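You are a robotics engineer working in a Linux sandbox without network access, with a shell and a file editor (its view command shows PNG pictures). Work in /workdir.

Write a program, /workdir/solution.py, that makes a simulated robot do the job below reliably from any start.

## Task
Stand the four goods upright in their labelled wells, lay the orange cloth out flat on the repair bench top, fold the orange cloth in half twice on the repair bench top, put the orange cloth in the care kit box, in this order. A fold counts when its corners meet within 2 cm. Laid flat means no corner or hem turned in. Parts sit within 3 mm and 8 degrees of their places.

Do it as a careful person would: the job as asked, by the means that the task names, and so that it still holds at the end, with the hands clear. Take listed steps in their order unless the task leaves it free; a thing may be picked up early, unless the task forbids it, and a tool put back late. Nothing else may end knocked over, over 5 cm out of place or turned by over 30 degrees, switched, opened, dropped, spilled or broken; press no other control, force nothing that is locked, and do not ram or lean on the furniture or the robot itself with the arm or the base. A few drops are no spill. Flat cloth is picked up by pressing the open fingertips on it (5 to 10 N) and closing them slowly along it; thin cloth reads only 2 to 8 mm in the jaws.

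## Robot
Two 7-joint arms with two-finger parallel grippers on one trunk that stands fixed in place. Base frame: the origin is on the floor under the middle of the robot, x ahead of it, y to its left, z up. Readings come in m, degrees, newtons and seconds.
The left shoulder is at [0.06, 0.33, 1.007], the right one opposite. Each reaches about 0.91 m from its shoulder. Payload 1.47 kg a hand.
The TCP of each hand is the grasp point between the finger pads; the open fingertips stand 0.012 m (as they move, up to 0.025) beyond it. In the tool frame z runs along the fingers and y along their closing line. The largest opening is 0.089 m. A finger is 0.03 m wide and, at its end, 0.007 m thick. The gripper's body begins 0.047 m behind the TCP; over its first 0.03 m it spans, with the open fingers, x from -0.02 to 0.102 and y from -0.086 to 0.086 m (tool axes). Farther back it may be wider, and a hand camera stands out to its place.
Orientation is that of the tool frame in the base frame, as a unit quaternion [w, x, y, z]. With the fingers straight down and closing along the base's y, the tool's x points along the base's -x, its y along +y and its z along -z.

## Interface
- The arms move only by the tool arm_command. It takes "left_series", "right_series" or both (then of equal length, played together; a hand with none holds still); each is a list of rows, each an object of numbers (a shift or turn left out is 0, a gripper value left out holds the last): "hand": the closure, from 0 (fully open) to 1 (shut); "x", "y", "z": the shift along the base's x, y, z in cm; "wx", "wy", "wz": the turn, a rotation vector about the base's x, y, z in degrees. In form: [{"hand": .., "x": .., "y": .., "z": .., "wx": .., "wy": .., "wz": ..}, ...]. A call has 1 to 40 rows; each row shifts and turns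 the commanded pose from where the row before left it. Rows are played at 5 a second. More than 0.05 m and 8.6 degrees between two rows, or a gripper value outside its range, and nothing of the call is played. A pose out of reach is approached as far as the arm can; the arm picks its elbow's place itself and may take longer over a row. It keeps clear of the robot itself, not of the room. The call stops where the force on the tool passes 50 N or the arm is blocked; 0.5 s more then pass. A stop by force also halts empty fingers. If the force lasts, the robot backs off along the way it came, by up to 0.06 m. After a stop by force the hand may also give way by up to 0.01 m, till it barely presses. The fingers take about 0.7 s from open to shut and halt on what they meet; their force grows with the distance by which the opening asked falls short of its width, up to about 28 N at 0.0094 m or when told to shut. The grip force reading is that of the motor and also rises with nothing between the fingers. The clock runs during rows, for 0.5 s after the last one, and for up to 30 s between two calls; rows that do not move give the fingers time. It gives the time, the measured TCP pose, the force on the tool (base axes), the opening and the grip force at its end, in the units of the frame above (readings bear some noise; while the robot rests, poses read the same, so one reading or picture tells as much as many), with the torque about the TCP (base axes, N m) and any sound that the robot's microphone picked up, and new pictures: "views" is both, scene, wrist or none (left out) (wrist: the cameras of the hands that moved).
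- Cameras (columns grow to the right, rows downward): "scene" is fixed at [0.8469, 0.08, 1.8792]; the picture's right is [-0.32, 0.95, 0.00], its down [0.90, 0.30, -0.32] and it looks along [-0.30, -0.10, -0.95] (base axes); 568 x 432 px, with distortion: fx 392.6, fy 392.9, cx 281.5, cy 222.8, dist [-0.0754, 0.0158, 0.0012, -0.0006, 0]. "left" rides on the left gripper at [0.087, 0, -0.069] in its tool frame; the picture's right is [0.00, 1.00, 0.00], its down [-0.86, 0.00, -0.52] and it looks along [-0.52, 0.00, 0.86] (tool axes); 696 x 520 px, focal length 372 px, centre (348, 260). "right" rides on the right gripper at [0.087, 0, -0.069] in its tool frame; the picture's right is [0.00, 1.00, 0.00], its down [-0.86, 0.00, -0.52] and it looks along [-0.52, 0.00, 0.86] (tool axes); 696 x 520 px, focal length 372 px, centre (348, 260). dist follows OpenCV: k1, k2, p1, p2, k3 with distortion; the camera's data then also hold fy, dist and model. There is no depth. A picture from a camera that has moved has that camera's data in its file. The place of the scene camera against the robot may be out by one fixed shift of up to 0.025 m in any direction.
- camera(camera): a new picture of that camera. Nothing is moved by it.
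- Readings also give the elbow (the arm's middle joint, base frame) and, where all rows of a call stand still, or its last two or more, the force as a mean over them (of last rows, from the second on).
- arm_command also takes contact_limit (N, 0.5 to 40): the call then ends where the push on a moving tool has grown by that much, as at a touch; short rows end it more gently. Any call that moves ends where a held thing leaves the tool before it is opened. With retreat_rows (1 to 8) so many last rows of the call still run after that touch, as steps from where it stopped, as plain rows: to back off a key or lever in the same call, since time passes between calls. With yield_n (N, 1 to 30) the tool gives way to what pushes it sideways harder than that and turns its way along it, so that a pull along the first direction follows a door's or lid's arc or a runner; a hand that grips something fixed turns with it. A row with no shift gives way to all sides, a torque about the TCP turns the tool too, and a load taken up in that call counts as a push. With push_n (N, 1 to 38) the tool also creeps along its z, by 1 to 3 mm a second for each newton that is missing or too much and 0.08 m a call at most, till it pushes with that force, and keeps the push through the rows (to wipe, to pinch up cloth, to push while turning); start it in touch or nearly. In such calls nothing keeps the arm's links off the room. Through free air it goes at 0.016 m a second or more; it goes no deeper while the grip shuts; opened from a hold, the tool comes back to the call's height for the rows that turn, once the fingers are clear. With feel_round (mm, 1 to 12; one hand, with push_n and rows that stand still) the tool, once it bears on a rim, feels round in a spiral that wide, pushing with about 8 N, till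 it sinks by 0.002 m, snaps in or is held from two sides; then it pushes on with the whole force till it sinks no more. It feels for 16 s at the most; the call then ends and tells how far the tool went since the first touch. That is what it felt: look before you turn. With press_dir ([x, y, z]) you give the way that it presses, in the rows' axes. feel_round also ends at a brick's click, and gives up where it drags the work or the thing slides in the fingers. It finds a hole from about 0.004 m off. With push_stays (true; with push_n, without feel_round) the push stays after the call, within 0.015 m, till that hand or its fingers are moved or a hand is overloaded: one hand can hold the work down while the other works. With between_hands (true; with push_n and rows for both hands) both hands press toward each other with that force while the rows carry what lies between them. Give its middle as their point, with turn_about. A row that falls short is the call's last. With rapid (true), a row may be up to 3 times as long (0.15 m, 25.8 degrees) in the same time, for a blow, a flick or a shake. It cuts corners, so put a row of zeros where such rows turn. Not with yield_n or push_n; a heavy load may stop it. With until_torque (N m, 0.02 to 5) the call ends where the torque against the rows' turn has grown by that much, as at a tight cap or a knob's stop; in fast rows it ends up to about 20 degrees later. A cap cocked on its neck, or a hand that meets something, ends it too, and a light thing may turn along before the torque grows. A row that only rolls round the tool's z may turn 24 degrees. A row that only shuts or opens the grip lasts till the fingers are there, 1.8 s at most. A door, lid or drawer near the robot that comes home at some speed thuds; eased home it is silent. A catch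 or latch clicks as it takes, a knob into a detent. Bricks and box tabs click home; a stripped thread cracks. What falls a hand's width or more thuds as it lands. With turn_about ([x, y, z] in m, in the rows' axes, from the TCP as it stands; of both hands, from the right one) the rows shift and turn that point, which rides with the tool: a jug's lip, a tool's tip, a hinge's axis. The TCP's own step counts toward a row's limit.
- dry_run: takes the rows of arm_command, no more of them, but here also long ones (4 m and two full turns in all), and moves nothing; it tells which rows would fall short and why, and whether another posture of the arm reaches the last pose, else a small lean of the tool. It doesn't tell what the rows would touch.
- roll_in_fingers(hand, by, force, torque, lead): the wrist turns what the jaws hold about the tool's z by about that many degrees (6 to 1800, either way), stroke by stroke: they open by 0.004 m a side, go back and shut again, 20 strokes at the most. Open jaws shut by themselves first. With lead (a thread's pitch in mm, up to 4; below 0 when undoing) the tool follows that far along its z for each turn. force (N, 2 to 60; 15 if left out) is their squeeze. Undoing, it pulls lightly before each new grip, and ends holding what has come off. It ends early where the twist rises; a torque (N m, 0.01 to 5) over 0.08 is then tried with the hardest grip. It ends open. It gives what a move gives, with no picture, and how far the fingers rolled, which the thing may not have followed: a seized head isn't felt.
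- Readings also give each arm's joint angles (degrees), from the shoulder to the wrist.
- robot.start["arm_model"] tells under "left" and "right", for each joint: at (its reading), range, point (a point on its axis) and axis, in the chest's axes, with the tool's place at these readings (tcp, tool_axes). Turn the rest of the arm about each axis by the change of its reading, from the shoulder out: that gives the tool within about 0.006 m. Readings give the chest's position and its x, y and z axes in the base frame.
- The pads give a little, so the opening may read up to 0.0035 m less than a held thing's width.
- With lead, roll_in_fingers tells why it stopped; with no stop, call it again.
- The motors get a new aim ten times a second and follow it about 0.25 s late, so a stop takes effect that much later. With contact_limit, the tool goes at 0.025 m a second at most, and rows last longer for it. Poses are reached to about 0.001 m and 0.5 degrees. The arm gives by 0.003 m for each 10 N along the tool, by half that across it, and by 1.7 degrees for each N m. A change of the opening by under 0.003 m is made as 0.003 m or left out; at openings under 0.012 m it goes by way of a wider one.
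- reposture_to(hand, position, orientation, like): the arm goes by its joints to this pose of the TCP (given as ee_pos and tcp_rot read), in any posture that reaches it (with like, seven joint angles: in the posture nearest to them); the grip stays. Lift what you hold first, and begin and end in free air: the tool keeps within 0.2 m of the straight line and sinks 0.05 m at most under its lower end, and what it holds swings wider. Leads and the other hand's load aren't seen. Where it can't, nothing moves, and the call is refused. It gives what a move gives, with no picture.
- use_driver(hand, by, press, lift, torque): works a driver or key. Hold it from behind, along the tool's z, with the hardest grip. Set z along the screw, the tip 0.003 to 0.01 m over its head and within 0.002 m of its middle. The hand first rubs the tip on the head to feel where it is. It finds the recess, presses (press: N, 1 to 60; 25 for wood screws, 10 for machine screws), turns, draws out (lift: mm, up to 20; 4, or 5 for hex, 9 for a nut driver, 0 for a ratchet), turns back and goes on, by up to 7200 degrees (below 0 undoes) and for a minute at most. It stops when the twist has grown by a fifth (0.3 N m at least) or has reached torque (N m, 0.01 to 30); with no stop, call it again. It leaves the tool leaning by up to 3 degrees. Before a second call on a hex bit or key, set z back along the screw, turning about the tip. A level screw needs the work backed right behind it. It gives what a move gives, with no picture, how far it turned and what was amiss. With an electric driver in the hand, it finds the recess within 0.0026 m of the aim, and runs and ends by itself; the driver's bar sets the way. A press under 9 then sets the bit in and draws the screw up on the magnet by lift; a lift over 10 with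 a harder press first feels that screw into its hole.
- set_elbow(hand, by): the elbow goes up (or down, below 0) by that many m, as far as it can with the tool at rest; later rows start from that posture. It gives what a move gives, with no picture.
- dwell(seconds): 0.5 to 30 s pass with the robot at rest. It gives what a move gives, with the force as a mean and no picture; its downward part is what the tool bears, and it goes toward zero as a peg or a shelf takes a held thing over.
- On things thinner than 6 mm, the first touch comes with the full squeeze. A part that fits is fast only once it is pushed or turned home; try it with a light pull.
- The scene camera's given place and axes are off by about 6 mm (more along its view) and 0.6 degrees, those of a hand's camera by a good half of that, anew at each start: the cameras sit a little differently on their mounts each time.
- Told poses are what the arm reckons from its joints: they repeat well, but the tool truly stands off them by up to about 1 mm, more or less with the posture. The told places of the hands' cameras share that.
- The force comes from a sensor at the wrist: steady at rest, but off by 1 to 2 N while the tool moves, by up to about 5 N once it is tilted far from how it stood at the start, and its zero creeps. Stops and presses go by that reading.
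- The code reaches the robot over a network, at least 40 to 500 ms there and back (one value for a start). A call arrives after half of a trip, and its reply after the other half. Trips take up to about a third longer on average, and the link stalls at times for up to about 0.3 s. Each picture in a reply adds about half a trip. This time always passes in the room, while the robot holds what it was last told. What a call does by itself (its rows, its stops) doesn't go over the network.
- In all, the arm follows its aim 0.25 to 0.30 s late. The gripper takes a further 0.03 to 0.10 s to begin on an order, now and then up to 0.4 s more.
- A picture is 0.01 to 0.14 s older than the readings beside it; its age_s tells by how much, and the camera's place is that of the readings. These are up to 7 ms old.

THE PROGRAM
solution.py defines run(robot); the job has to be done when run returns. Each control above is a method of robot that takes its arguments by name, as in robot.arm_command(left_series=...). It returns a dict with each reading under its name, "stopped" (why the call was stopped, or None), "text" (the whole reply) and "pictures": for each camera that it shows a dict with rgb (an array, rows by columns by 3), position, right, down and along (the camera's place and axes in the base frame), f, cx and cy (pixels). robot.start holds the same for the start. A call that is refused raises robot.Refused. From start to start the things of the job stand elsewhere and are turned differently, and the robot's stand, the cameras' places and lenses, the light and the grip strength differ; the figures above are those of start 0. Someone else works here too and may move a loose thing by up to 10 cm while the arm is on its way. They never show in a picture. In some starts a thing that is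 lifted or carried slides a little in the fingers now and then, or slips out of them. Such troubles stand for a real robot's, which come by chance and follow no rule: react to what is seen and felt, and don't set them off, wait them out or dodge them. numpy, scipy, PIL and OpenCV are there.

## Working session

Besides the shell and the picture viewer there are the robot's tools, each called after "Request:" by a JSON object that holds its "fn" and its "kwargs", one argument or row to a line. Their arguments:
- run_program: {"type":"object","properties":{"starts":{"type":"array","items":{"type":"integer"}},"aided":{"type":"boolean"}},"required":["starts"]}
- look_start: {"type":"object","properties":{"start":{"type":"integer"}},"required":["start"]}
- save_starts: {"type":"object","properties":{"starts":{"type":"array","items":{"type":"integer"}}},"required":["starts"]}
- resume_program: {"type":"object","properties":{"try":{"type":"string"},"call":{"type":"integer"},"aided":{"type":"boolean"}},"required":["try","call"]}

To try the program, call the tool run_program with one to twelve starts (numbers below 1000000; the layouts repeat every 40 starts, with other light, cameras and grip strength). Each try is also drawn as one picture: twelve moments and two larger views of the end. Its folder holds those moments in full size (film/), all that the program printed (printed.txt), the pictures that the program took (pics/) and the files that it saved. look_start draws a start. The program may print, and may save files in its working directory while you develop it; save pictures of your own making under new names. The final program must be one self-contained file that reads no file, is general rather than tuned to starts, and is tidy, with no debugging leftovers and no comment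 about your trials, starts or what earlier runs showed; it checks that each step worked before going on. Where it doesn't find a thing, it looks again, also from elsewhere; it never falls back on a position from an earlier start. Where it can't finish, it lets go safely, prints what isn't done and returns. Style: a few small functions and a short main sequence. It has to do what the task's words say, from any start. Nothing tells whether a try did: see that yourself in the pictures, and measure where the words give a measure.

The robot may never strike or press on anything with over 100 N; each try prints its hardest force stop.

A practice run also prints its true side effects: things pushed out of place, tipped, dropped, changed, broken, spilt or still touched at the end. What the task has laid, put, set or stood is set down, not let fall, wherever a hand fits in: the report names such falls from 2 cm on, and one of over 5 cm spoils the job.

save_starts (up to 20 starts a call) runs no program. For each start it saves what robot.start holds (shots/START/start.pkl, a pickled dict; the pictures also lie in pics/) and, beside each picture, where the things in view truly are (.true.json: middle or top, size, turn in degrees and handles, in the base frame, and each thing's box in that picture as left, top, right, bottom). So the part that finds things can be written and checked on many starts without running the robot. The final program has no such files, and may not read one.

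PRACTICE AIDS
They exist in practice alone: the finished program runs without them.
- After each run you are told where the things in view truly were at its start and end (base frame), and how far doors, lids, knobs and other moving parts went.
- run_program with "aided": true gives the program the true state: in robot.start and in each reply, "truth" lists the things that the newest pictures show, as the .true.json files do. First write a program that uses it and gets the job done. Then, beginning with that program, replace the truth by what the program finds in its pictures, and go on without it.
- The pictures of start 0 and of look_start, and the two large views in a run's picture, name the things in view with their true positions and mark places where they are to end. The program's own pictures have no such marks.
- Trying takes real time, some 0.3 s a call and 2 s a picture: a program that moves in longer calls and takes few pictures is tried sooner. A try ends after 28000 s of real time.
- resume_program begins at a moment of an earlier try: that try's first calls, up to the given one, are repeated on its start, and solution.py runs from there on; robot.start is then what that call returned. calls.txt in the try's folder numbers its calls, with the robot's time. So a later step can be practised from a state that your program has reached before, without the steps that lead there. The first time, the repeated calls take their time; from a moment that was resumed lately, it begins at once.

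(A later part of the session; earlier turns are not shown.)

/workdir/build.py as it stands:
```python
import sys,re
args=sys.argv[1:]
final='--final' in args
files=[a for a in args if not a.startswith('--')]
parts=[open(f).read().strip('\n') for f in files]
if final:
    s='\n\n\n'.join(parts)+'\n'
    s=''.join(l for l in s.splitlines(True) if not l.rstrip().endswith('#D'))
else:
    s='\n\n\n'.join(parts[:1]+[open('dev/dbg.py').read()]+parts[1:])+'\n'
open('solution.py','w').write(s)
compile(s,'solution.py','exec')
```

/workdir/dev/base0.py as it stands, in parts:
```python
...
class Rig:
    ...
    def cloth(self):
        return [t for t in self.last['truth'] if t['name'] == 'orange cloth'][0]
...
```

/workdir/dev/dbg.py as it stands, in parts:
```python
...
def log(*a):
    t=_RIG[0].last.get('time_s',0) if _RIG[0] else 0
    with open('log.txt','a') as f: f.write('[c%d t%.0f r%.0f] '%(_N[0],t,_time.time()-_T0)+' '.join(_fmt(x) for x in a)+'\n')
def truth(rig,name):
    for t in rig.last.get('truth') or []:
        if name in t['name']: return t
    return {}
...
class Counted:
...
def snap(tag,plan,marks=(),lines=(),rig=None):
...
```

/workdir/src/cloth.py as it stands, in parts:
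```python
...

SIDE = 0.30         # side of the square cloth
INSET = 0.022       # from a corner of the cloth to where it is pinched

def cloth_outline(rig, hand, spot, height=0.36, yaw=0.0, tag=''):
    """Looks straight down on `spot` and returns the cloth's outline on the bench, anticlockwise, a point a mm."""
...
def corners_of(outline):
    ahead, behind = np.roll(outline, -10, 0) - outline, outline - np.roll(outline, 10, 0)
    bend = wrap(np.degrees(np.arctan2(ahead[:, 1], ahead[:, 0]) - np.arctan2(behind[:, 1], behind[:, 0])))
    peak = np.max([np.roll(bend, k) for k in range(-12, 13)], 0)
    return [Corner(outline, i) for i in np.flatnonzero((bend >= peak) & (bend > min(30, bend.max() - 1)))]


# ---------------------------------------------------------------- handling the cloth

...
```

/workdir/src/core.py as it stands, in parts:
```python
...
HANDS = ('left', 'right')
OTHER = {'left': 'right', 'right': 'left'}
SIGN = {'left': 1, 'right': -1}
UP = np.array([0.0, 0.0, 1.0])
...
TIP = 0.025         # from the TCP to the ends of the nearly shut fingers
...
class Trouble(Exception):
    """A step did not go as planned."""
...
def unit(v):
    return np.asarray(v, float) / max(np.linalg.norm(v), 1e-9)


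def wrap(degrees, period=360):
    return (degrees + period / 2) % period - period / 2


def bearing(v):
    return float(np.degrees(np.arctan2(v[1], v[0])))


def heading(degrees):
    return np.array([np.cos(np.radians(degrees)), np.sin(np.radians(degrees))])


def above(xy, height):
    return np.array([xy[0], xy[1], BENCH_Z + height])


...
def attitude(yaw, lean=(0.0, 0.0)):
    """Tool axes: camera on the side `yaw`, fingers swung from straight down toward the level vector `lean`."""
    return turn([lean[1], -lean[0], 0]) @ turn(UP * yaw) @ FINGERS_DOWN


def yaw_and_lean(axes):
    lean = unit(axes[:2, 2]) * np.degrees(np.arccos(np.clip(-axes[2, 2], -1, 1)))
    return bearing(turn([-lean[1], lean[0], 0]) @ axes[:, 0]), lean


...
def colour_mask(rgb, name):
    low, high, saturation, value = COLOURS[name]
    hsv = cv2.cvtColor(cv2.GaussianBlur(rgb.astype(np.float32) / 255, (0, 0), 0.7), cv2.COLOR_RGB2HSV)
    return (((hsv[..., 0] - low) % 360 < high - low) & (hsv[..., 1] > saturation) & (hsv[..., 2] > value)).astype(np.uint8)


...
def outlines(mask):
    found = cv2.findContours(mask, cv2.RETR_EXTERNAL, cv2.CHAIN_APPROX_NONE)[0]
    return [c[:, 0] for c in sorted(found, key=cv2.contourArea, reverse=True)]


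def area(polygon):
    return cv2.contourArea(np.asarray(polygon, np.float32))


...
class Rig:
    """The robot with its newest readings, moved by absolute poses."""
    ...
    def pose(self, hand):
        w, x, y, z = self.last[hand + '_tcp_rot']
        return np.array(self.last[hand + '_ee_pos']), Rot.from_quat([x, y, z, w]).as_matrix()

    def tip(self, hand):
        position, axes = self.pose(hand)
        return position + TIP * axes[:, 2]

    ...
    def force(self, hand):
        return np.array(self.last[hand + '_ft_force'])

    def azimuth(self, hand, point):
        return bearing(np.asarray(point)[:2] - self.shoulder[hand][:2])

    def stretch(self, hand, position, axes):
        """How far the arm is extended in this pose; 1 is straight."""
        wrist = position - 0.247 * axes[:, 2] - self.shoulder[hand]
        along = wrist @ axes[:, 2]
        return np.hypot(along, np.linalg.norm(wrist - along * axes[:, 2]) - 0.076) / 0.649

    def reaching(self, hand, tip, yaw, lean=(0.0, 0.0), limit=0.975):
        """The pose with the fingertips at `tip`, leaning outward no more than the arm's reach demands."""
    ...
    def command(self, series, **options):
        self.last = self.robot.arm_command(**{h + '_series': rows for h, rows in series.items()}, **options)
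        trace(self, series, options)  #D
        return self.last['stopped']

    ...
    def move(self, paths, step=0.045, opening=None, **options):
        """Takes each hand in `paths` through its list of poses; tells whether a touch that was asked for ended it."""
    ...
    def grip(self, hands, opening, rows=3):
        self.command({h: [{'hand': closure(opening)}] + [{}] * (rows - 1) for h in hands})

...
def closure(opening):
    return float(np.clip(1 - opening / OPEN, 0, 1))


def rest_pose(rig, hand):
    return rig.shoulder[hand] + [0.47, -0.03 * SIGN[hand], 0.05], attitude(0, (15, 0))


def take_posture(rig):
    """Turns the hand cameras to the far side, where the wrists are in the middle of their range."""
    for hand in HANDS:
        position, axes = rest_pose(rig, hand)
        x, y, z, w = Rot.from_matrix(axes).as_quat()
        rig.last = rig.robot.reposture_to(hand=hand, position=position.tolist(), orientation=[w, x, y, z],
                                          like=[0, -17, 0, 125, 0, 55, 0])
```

View /workdir/v/m.png

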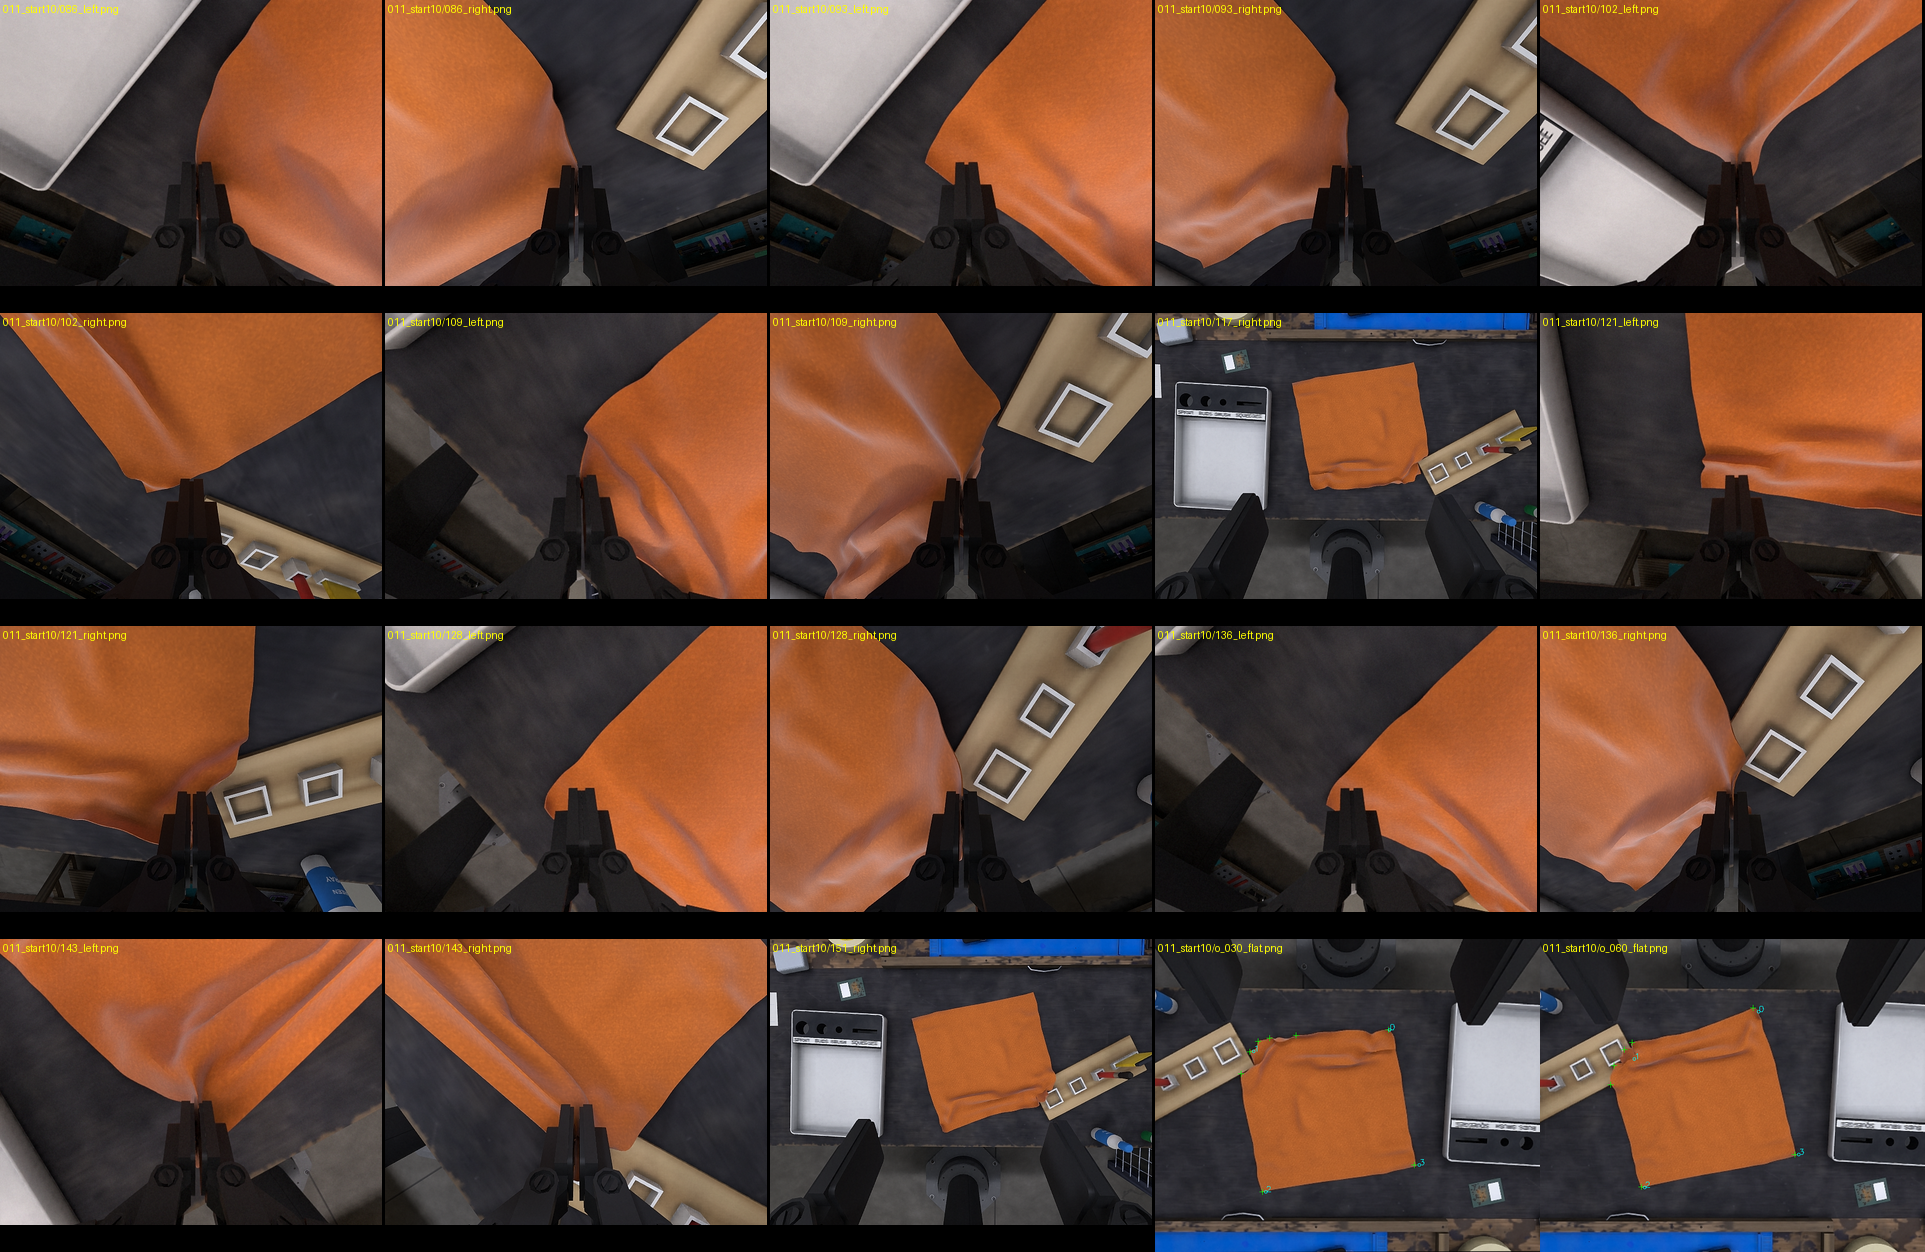

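```bash
cd /workdir
python3 - <<'E'
import sys;sys.path.insert(0,'/workdir')
exec(open('/workdir/src/core.py').read())
for f,o in (('011_start10/o_030_flat',.85),('011_start10/o_060_flat',.86),('010_start10/o_019_flat',.78),('008_start10/o_014_flat',.47)):
    im=cv2.imread(f'/workdir/runs/{f}.png')[...,::-1]
    a=area(outlines(colour_mask(im,'orange'))[0]);print(a,np.sqrt(a/o))
E
python3 - <<'E'
s=open('/workdir/src/cloth.py').read()
s=s[:s.index('# ---------------------------------------------------------------- handling')]
s=s.replace("SIDE = 0.30 ","SIDE = 0.28 ").replace("INSET = 0.022","INSET = 0.014")
s+='''def quadrilateral(outline):
    """The four corners of a roughly oblong outline, anticlockwise from the one that is nearest and most to the left."""
    box = cv2.boxPoints(cv2.minAreaRect(outline.astype(np.float32)))
    ways = [unit(unit(box[k] - box[k - 1]) + unit(box[k] - box[k - 3])) for k in range(4)]
    ways.sort(key=lambda w: (bearing(w) - 90) % 360)
    return np.array([outline[np.argmax(outline @ w)] for w in ways])


def sides(quad):
    return np.linalg.norm(np.roll(quad, -1, 0) - quad, axis=1)


def is_flat(outline):
    quad = quadrilateral(outline)
    diagonals = np.linalg.norm(quad[:2] - quad[2:], axis=1) / np.sqrt(2)
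    log('flat?', area(outline) / SIDE ** 2, sides(quad), diagonals)  #D
    return area(outline) > 0.94 * SIDE ** 2 and min(*sides(quad), *diagonals) > 0.955 * SIDE


# ---------------------------------------------------------------- handling the cloth

def fingertip_pose(rig, hand, spot, height, yaw):
    """Both fingertips at one height over `spot`: if the reach demands a lean, it is about their closing line."""
    way = heading(yaw) * np.sign(heading(yaw) @ heading(rig.azimuth(hand, spot)))
    for lean in range(33):
        axes = attitude(yaw, lean * way)
        edge = np.r_[way * min(lean / 8, 1) * 0.008, 0.014 * np.sin(np.radians(lean))]
        position = above(spot, height) + edge - TIP * axes[:, 2]
        if rig.stretch(hand, position, axes) < 0.985:
            return position, axes
    return None


def pinch(rig, spots, width=0.04):
    """Each hand presses its fingertips on the cloth at its (place, yaw) and shuts them; returns the hands that missed."""
    poses = {h: fingertip_pose(rig, h, xy, 0.007, yaw) for h, (xy, yaw) in spots.items()}
    rig.move({h: [rig.reaching(h, above(xy, 0.08), yaw, yaw_and_lean(poses[h][1])[1])] for h, (xy, yaw) in spots.items()},
             opening=width)
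    rig.move({h: [pose] for h, pose in poses.items()}, step=0.025)
    shutting = [{'hand': closure(w), 'wz': 0.3 * (-1) ** k} for k, w in enumerate(np.linspace(width, 0, 5)[1:])]
    rig.command({h: [{}] * 3 + shutting for h in spots}, push_n=6)
    for hand in spots: log('pinch', hand, spots[hand][0], spots[hand][1], yaw_and_lean(poses[hand][1])[1], rig.tip(hand), rig.opening(hand), rig.force(hand))  #D
    return [h for h in spots if rig.opening(h) < 0.001]


def pinch_edge(rig, grips, width=0.04, inset=INSET):
    """Pinches just inside each (point, inward direction, yaw), a little deeper and wider after each miss."""
    missed = list(grips)
    for more in (0, 0.004, 0.008, 0.012):
        missed = pinch(rig, {h: (grips[h][0] + (inset + more) * grips[h][1], grips[h][2]) for h in missed}, width + 2 * more)
        if not missed:
            return
        let_go(rig, missed, 0.04)
    raise Trouble('the fingers do not catch the cloth')


def let_go(rig, hands, rise=0.1, width=0.04):
    rig.grip(hands, width)
    rig.move({h: [rig.reaching(h, rig.tip(h) + rise * UP, *yaw_and_lean(rig.pose(h)[1]))] for h in hands}, step=0.03)


def choose_pair(rig, outline, lane):
    """The two corner-like points to lift the cloth by: for each hand its grip and the yaw in which it lays them down."""
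    found = [c for c in corners_of(outline) if lane.is_free(c.point)]
    best, best_score = None, -np.inf
    for left in found:
        for right in found:
            span = left.point - right.point
            gap, skew = np.linalg.norm(span), wrap(bearing(span) - 90)
            if gap < 0.12 or abs(skew) > 80:
                continue
            body = skew + 180 * ((outline.mean(0) - left.point) @ heading(skew) < 0)
            joined = any(n > 0.7 * gap and unit(end - a.point) @ unit(b.point - a.point) > 0.97
                         for a, b in ((left, right), (right, left)) if a.score > 0.05 for n, end in zip(a.lengths, a.ends))
            score = left.score + right.score + 0.04 * joined + 0.1 * min(gap, 0.25) - 0.06 * (gap > 1.1 * SIDE) - 1e-4 * abs(skew)
            grips = {h: corner_grip(rig, h, c, -skew - wrap(bearing(c.inward) - body) - 45 * SIGN[h])
                     for h, c in zip(HANDS, (left, right))}
            if all(grips.values()) and score > best_score:
                best, best_score = grips, score
    return best


def corner_grip(rig, hand, corner, twist):
    """(point, inward, yaw, later yaw) of a pinch along the corner's bisector that leaves the wrist room for `twist`."""
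    liked = rig.azimuth(hand, corner.point) + 35 * SIGN[hand]
    for askew in (0, 15, -15, 30, -30, 45, -45):
        yaw = liked + wrap(bearing(corner.inward) + 90 + askew + twist / 2 - liked, 180) - twist / 2
        if fingertip_pose(rig, hand, corner.point, 0.01, yaw):
            return corner.point, corner.inward, yaw, float(np.clip(yaw + twist, -130, 130))
    return None


def both(rig, middle, across, height, yaws):
    return {h: rig.reaching(h, above(middle + SIGN[h] * across / 2, height), yaws[h]) for h in HANDS}


def through(stages):
    return {h: [stage[h] for stage in stages] for h in stages[0]}


def pull_taut(rig, middle, height, gap, yaws):
    """Parts the hands till the cloth between them begins to pull; returns their distance."""
    slack = None
    while True:
        rig.move(through([both(rig, middle, np.array([0, gap]), height, yaws)]), step=0.03)
        pull = (rig.force('right')[1] - rig.force('left')[1]) / 2
        slack = pull if slack is None else min(slack + 0.1, pull)
        if pull - slack > 0.7 or gap > 1.4 * SIDE:
            log('taut', gap, pull - slack, truth(rig, 'cloth').get('own_corners'))  #D
            return gap - min(0.012, (pull - slack) / 300)
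        gap += 0.012 if abs(gap - 0.92 * SIDE) < 0.02 else 0.02


def spread(rig, grips, lane):
    """Lifts the cloth by two points, pulls it taut between them and trails it onto the bench toward the robot."""
    pinch_edge(rig, grips)
    yaws = {h: grips[h][3] for h in HANDS}
    gap = min(0.9 * np.linalg.norm(rig.tip('left') - rig.tip('right')), 0.85 * SIDE)
    lifted = {h: rig.reaching(h, rig.tip(h) + 0.08 * UP, rig.yaw(h)) for h in HANDS}
    middle = np.array([0.68, lane.middle])
    rig.move(through([lifted, both(rig, middle, np.array([0, gap]), SIDE + 0.02, yaws)]), step=0.035)
    gap = pull_taut(rig, middle, SIDE + 0.02, gap, yaws)
    drop = SIDE if gap < 1.1 * SIDE else 0.8 * SIDE
    way = [(NEAR + drop + 0.04, drop + 0.01, gap), (NEAR + 0.10, 0.075, gap), (NEAR + 0.03, 0.025, min(gap, SIDE)),
           (NEAR + 0.01, 0.006, min(gap, SIDE))]
    stages = [both(rig, np.array([x, lane.middle]), np.array([0, g]), height, yaws) for x, height, g in way]
    rig.move(through(stages[:1]), step=0.02)
    rig.move(through(stages[1:]), step=0.025)
    let_go(rig, HANDS)


def look_at_cloth(rig, lane, tag=''):
    hand = 'left' if lane.middle > 0 else 'right'
    rig.move({OTHER[hand]: [rest_pose(rig, OTHER[hand])]})
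    outline = cloth_outline(rig, hand, np.array([0.65, lane.middle]))
    snap(tag, rig.plan, [c.point for c in corners_of(outline) if c.score > 0.01], [], rig)  #D
    return outline


NEAR = 0.505


def flatten(rig, lane):
    for _ in range(5):
        outline = look_at_cloth(rig, lane, 'spread')
        if is_flat(outline):
            return outline
        try:
            spread(rig, choose_pair(rig, outline, lane), lane)
        except Trouble as trouble:
            log('trouble', trouble)  #D
            rig.move({h: [rig.reaching(h, above((0.62, lane.middle + 0.11 * SIGN[h]), 0.08), 45 * SIGN[h])] for h in HANDS})
            let_go(rig, HANDS)
    raise Trouble('the cloth does not lie flat')


def fold(rig, moves, width=0.04, inset=INSET):
    """Each hand takes the cloth at (point, inward, yaw) over an arch to (point, inward, yaw)."""
    pinch_edge(rig, {h: start for h, (start, _) in moves.items()}, width, inset)
    paths = {}
    for hand, (start, end) in moves.items():
        begin, finish = rig.tip(hand)[:2], end[0] + inset * end[1]
        paths[hand] = [rig.reaching(hand, above(begin + part * (finish - begin), height), start[2] + part * (end[2] - start[2]))
                       for part, height in ((0.1, 0.04), (0.4, 0.11), (0.6, 0.11), (0.92, 0.04), (1, 0.012))]
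    rig.move(paths, step=0.02)
    let_go(rig, list(moves))


def first_fold(rig, outline):
    quad = quadrilateral(outline)
    inward = [unit(quad.mean(0) - q) for q in quad]
    fold(rig, {h: ((quad[a], inward[a], bearing(inward[a]) + 90 * SIGN[h]),
                   (quad[b], inward[b], bearing(inward[a]) + 180 * SIGN[h]))
               for h, a, b in (('left', 0, 3), ('right', 1, 2))})


def second_fold(rig, outline):
    quad = quadrilateral(outline)
    edges = {'left': 0.4 * quad[0] + 0.6 * quad[3], 'right': 0.4 * quad[1] + 0.6 * quad[2]}
    hand = 'left' if quad.mean(0)[1] > 0 else 'right'
    way = unit(edges[OTHER[hand]] - edges[hand])
    yaw = wrap(bearing(way) + 90, 180)
    fold(rig, {hand: ((edges[hand], way, yaw), (edges[OTHER[hand]], -way, yaw))}, 0.05, 0.018)
'''
open('/workdir/src/cloth.py','w').write(s)
E
cat > dev/t1.py <<'E'
class Lane:
    def __init__(s, y): s.middle=y
    def is_free(s,p): return abs(p[1]-s.middle)<0.165 and 0.485<p[0]<0.85
def run(robot):
    rig = Rig(Counted(robot))
    lane = Lane(truth(rig, 'care kit')['top'][1] - 0.103 - 0.175)
    take_posture(rig)
    try:
        o = flatten(rig, lane)
        first_fold(rig, o)
        o = look_at_cloth(rig, lane, 'fold1'); log(sides(quadrilateral(o)))
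        second_fold(rig, o)
        o = look_at_cloth(rig, lane, 'fold2'); log(sides(quadrilateral(o)))
    except Exception as e:
        import traceback; log(traceback.format_exc()[-300:])
        look_at_cloth(rig, lane, 'end')
E
python3 build.py src/core.py src/cloth.py dev/t1.py
```

```text
74876.0 296.7986047216292
76158.0 297.5832891032162
67553.0 294.28967065870705
40636.5 294.0418988815579
```

Request:
{"fn": "run_program", "kwargs": {
  "starts": [24,27,30,9,10,36],
  "aided": true
}}

```text
start 24: the program ran to its end; ended at 213 s after 104 calls; force stops 0; side effects: none; picture: runs/012_start24/film.png
truly, at the start (base frame, m): screen spray middle [0.501, -0.44, 0.808], turned 171.0 degrees; green tube of cotton buds middle [0.708, -0.299, 0.801], turned -116.0 degrees; red dust brush middle [0.583, -0.383, 0.815], turned -91.0 degrees; yellow felt squeegee middle [0.582, -0.451, 0.802], turned -91.0 degrees; orange cloth middle [0.596, -0.066, 0.782], its own corners [[0.554, -0.089, 0.761], [0.62, -0.149, 0.761], [0.562, -0.089, 0.782], [0.613, 0.066, 0.761]], 20% lying open; repair bench top top [0.825, 0.21, 0.76], turned -90.0 degrees; care kit box top [0.615, 0.23, 0.764], turned -90.0 degrees; goods stand middle [0.583, -0.365, 0.771], turned -91.0 degrees
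truly, at the end (base frame, m): screen spray middle [0.501, -0.44, 0.808], turned 171.0 degrees; green tube of cotton buds middle [0.708, -0.299, 0.801], turned -116.0 degrees; red dust brush middle [0.583, -0.383, 0.815], turned -91.0 degrees; yellow felt squeegee middle [0.582, -0.451, 0.802], turned -91.0 degrees; orange cloth middle [0.62, -0.141, 0.781], its own corners [[0.677, -0.098, 0.761], [0.612, -0.123, 0.787], [0.616, -0.196, 0.781], [0.649, -0.229, 0.777]], 20% lying open; repair bench top top [0.825, 0.21, 0.76], turned -90.0 degrees; care kit box top [0.616, 0.241, 0.764], turned -91.0 degrees; care kit box middle [0.651, 0.24, 0.773], turned -91.0 degrees; job card middle [0.795, 0.45, 0.76], turned -90.0 degrees; phone main board middle [0.84, 0.21, 0.761], turned -78.0 degrees
truly, parts that move: holder clamp knob turns from 0 (shut) to 5400 (open) degrees: 0 at the start, 0 to 0 on the way, 0 at the end; heating plate knob turns from 0 (shut) to 120 (open) degrees: 0 at the start, 0 to 0 on the way, 0 at the end

start 27: the program ran to its end; ended at 223 s after 93 calls; force stops 0; side effects: ck cloth is still touched; picture: runs/012_start27/film.png
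truly, at the start (base frame, m): screen spray middle [0.723, -0.297, 0.808], turned 1.0 degrees; green tube of cotton buds middle [0.76, -0.417, 0.801], turned 76.0 degrees; red dust brush middle [0.564, -0.344, 0.815], turned -92.0 degrees; yellow felt squeegee middle [0.561, -0.412, 0.802], turned -92.0 degrees; orange cloth middle [0.586, 0.008, 0.787], its own corners [[0.541, -0.011, 0.761], [0.627, -0.05, 0.761], [0.585, -0.044, 0.838], [0.583, 0.127, 0.761]], 20% lying open; repair bench top top [0.825, 0.26, 0.76], turned -90.0 degrees; care kit box top [0.615, 0.28, 0.764], turned -90.0 degrees; bagged phone case middle [0.587, -0.823, 0.903], turned 160.0 degrees; bagged phone case middle [0.625, -0.823, 0.903], turned 160.0 degrees; care kit box middle [0.65, 0.28, 0.773], turned -90.0 degrees; bagged phone case middle [0.663, -0.823, 0.903], turned 160.0 degrees; bagged phone case middle [0.701, -0.823, 0.903], turned 160.0 degrees
truly, at the end (base frame, m): screen spray middle [0.723, -0.297, 0.808], turned 1.0 degrees; green tube of cotton buds middle [0.76, -0.417, 0.801], turned 76.0 degrees; yellow felt squeegee middle [0.561, -0.412, 0.802], turned -92.0 degrees; orange cloth middle [0.547, -0.27, 0.855], its own corners [[0.529, -0.3, 1.05], [0.442, -0.351, 0.784], [0.58, -0.111, 0.761], [0.57, -0.337, 0.807]], 30% lying open; repair bench top top [0.825, 0.26, 0.76], turned -90.0 degrees; care kit box top [0.581, 0.244, 0.764], turned -93.0 degrees; goods stand middle [0.564, -0.326, 0.771], turned -92.0 degrees; care kit box middle [0.616, 0.242, 0.773], turned -93.0 degrees
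truly, parts that move: heating plate knob turns from 0 (shut) to 120 (open) degrees: 0 at the start, 0 to 0 on the way, 0 at the end; holder jaw slides from 0 (shut) to 45 (open) mm: 0 at the start, 0 to 0 on the way, 0 at the end

start 30: the program ran to its end; ended at 184 s after 85 calls; force stops 0; side effects: none; picture: runs/012_start30/film.png
truly, at the start (base frame, m): screen spray middle [0.488, -0.336, 0.808], turned 72.0 degrees; green tube of cotton buds middle [0.724, -0.275, 0.801], turned 149.0 degrees; red dust brush middle [0.571, -0.335, 0.815], turned -88.0 degrees; yellow felt squeegee middle [0.574, -0.403, 0.802], turned -88.0 degrees; orange cloth middle [0.619, 0.033, 0.78], its own corners [[0.584, 0.0, 0.761], [0.682, -0.07, 0.761], [0.623, -0.052, 0.782], [0.604, 0.17, 0.761]], 27% lying open; repair bench top top [0.825, 0.26, 0.76], turned -90.0 degrees; care kit box top [0.615, 0.28, 0.764], turned -90.0 degrees; bagged phone case middle [0.587, -0.823, 0.903], turned 160.0 degrees; care kit box middle [0.65, 0.28, 0.773], turned -90.0 degrees; bagged phone case middle [0.625, -0.823, 0.903], turned 160.0 degrees; bagged phone case middle [0.663, -0.823, 0.903], turned 160.0 degrees
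truly, at the end (base frame, m): screen spray middle [0.488, -0.336, 0.808], turned 72.0 degrees; green tube of cotton buds middle [0.724, -0.275, 0.801], turned 149.0 degrees; red dust brush middle [0.571, -0.335, 0.815], turned -88.0 degrees; yellow felt squeegee middle [0.574, -0.403, 0.802], turned -88.0 degrees; orange cloth middle [0.732, -0.001, 0.766], its own corners [[0.793, 0.005, 0.772], [0.774, -0.022, 0.764], [0.785, 0.128, 0.762], [0.796, 0.128, 0.765]], 38% lying open; repair bench top top [0.825, 0.26, 0.76], turned -90.0 degrees; care kit box top [0.559, 0.254, 0.764], turned -97.0 degrees; goods stand middle [0.57, -0.317, 0.771], turned -88.0 degrees; care kit box middle [0.594, 0.25, 0.773], turned -97.0 degrees
truly, parts that move: tweezers leg turns from 0 (shut) to 5 (open) degrees: -0 at the start, -0 to -0 on the way, -0 at the end; holder clamp knob turns from 0 (shut) to 5400 (open) degrees: 0 at the start, 0 to 0 on the way, 0 at the end; heating plate knob turns from 0 (shut) to 120 (open) degrees: 0 at the start, 0 to 0 on the way, 0 at the end

start 9: the program ran to its end; ended at 198 s after 91 calls; force stops 0; side effects: none; picture: runs/012_start9/film.png
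truly, at the start (base frame, m): screen spray middle [0.483, -0.268, 0.808], turned 173.0 degrees; green tube of cotton buds middle [0.692, -0.263, 0.801], turned 115.0 degrees; red dust brush middle [0.573, -0.313, 0.815], turned -94.0 degrees; yellow felt squeegee middle [0.568, -0.381, 0.802], turned -94.0 degrees; orange cloth middle [0.57, 0.018, 0.783], its own corners [[0.513, 0.008, 0.761], [0.555, -0.096, 0.761], [0.508, -0.031, 0.78], [0.626, 0.09, 0.761]], 20% lying open; repair bench top top [0.825, 0.26, 0.76], turned -90.0 degrees; care kit box top [0.615, 0.28, 0.764], turned -90.0 degrees; bagged phone case middle [0.587, -0.823, 0.903], turned 160.0 degrees; bagged phone case middle [0.625, -0.823, 0.903], turned 160.0 degrees; care kit box middle [0.65, 0.28, 0.773], turned -90.0 degrees; bagged phone case middle [0.663, -0.823, 0.903], turned 160.0 degrees; bagged phone case middle [0.701, -0.823, 0.903], turned 160.0 degrees
truly, at the end (base frame, m): screen spray middle [0.483, -0.268, 0.808], turned 173.0 degrees; green tube of cotton buds middle [0.692, -0.263, 0.801], turned 115.0 degrees; red dust brush middle [0.573, -0.313, 0.815], turned -94.0 degrees; yellow felt squeegee middle [0.568, -0.381, 0.802], turned -94.0 degrees; orange cloth middle [0.612, -0.012, 0.762], its own corners [[0.455, -0.128, 0.76], [0.706, -0.158, 0.761], [0.774, 0.108, 0.761], [0.501, 0.133, 0.764]], 94% lying open; repair bench top top [0.825, 0.26, 0.76], turned -90.0 degrees; care kit box top [0.615, 0.28, 0.764], turned -90.0 degrees; goods stand middle [0.574, -0.295, 0.771], turned -94.0 degrees

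start 10: the program ran to its end; ended at 201 s after 96 calls; force stops 0; side effects: none; picture: runs/012_start10/film.png
truly, at the start (base frame, m): screen spray middle [0.505, -0.316, 0.808], turned 73.0 degrees; green tube of cotton buds middle [0.501, -0.43, 0.801], turned -67.0 degrees; red dust brush middle [0.642, -0.309, 0.815], turned -61.0 degrees; yellow felt squeegee middle [0.675, -0.369, 0.802], turned -61.0 degrees; orange cloth middle [0.613, 0.015, 0.777], its own corners [[0.577, -0.013, 0.761], [0.651, -0.088, 0.761], [0.57, -0.046, 0.769], [0.63, 0.166, 0.762]], 27% lying open; repair bench top top [0.825, 0.26, 0.76], turned -90.0 degrees; care kit box top [0.615, 0.28, 0.764], turned -90.0 degrees; bagged phone case middle [0.587, -0.823, 0.903], turned 160.0 degrees; bagged phone case middle [0.625, -0.823, 0.903], turned 160.0 degrees; bagged phone case middle [0.663, -0.823, 0.903], turned 160.0 degrees
truly, at the end (base frame, m): screen spray middle [0.505, -0.316, 0.808], turned 73.0 degrees; green tube of cotton buds middle [0.501, -0.43, 0.801], turned -67.0 degrees; red dust brush middle [0.642, -0.309, 0.815], turned -61.0 degrees; yellow felt squeegee middle [0.675, -0.369, 0.802], turned -61.0 degrees; orange cloth middle [0.598, 0.06, 0.766], its own corners [[0.695, 0.088, 0.792], [0.751, -0.018, 0.761], [0.496, -0.102, 0.761], [0.549, 0.102, 0.761]], 63% lying open; repair bench top top [0.825, 0.26, 0.76], turned -90.0 degrees; care kit box top [0.587, 0.259, 0.764], turned -93.0 degrees; goods stand middle [0.634, -0.294, 0.771], turned -61.0 degrees
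truly, parts that move: tweezers leg turns from 0 (shut) to 5 (open) degrees: -0 at the start, -0 to -0 on the way, -0 at the end; holder clamp knob turns from 0 (shut) to 5400 (open) degrees: 0 at the start, 0 to 0 on the way, 0 at the end

start 36: the program ran to its end; ended at 212 s after 92 calls; force stops 0; side effects: none; picture: runs/012_start36/film.png
truly, at the start (base frame, m): screen spray middle [0.504, -0.33, 0.808], turned -97.0 degrees; green tube of cotton buds middle [0.667, -0.432, 0.801], turned 140.0 degrees; red dust brush middle [0.58, -0.342, 0.815], turned -91.0 degrees; yellow felt squeegee middle [0.579, -0.41, 0.802], turned -91.0 degrees; orange cloth middle [0.56, -0.06, 0.78], its own corners [[0.523, -0.067, 0.761], [0.587, -0.156, 0.761], [0.513, -0.106, 0.768], [0.575, 0.054, 0.761]], 22% lying open; repair bench top top [0.825, 0.21, 0.76], turned -90.0 degrees; care kit box top [0.615, 0.23, 0.764], turned -90.0 degrees; bagged phone case middle [0.587, -0.873, 0.903], turned 160.0 degrees; care kit box middle [0.65, 0.23, 0.773], turned -90.0 degrees
truly, at the end (base frame, m): screen spray middle [0.504, -0.33, 0.808], turned -97.0 degrees; green tube of cotton buds middle [0.667, -0.432, 0.801], turned 140.0 degrees; red dust brush middle [0.58, -0.342, 0.815], turned -91.0 degrees; yellow felt squeegee middle [0.579, -0.41, 0.802], turned -91.0 degrees; orange cloth middle [0.568, -0.032, 0.766], its own corners [[0.707, -0.044, 0.76], [0.519, -0.194, 0.769], [0.619, -0.01, 0.761], [0.537, 0.024, 0.764]], 53% lying open; repair bench top top [0.825, 0.21, 0.76], turned -90.0 degrees; care kit box top [0.615, 0.23, 0.764], turned -90.0 degrees; care kit box middle [0.65, 0.23, 0.773], turned -90.0 degrees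; job card middle [0.795, 0.45, 0.76], turned -90.0 degrees; phone main board middle [0.84, 0.21, 0.761], turned -78.0 degrees
truly, parts that move: tweezers leg turns from 0 (shut) to 5 (open) degrees: -0 at the start, -0 to -0 on the way, -0 at the end
```

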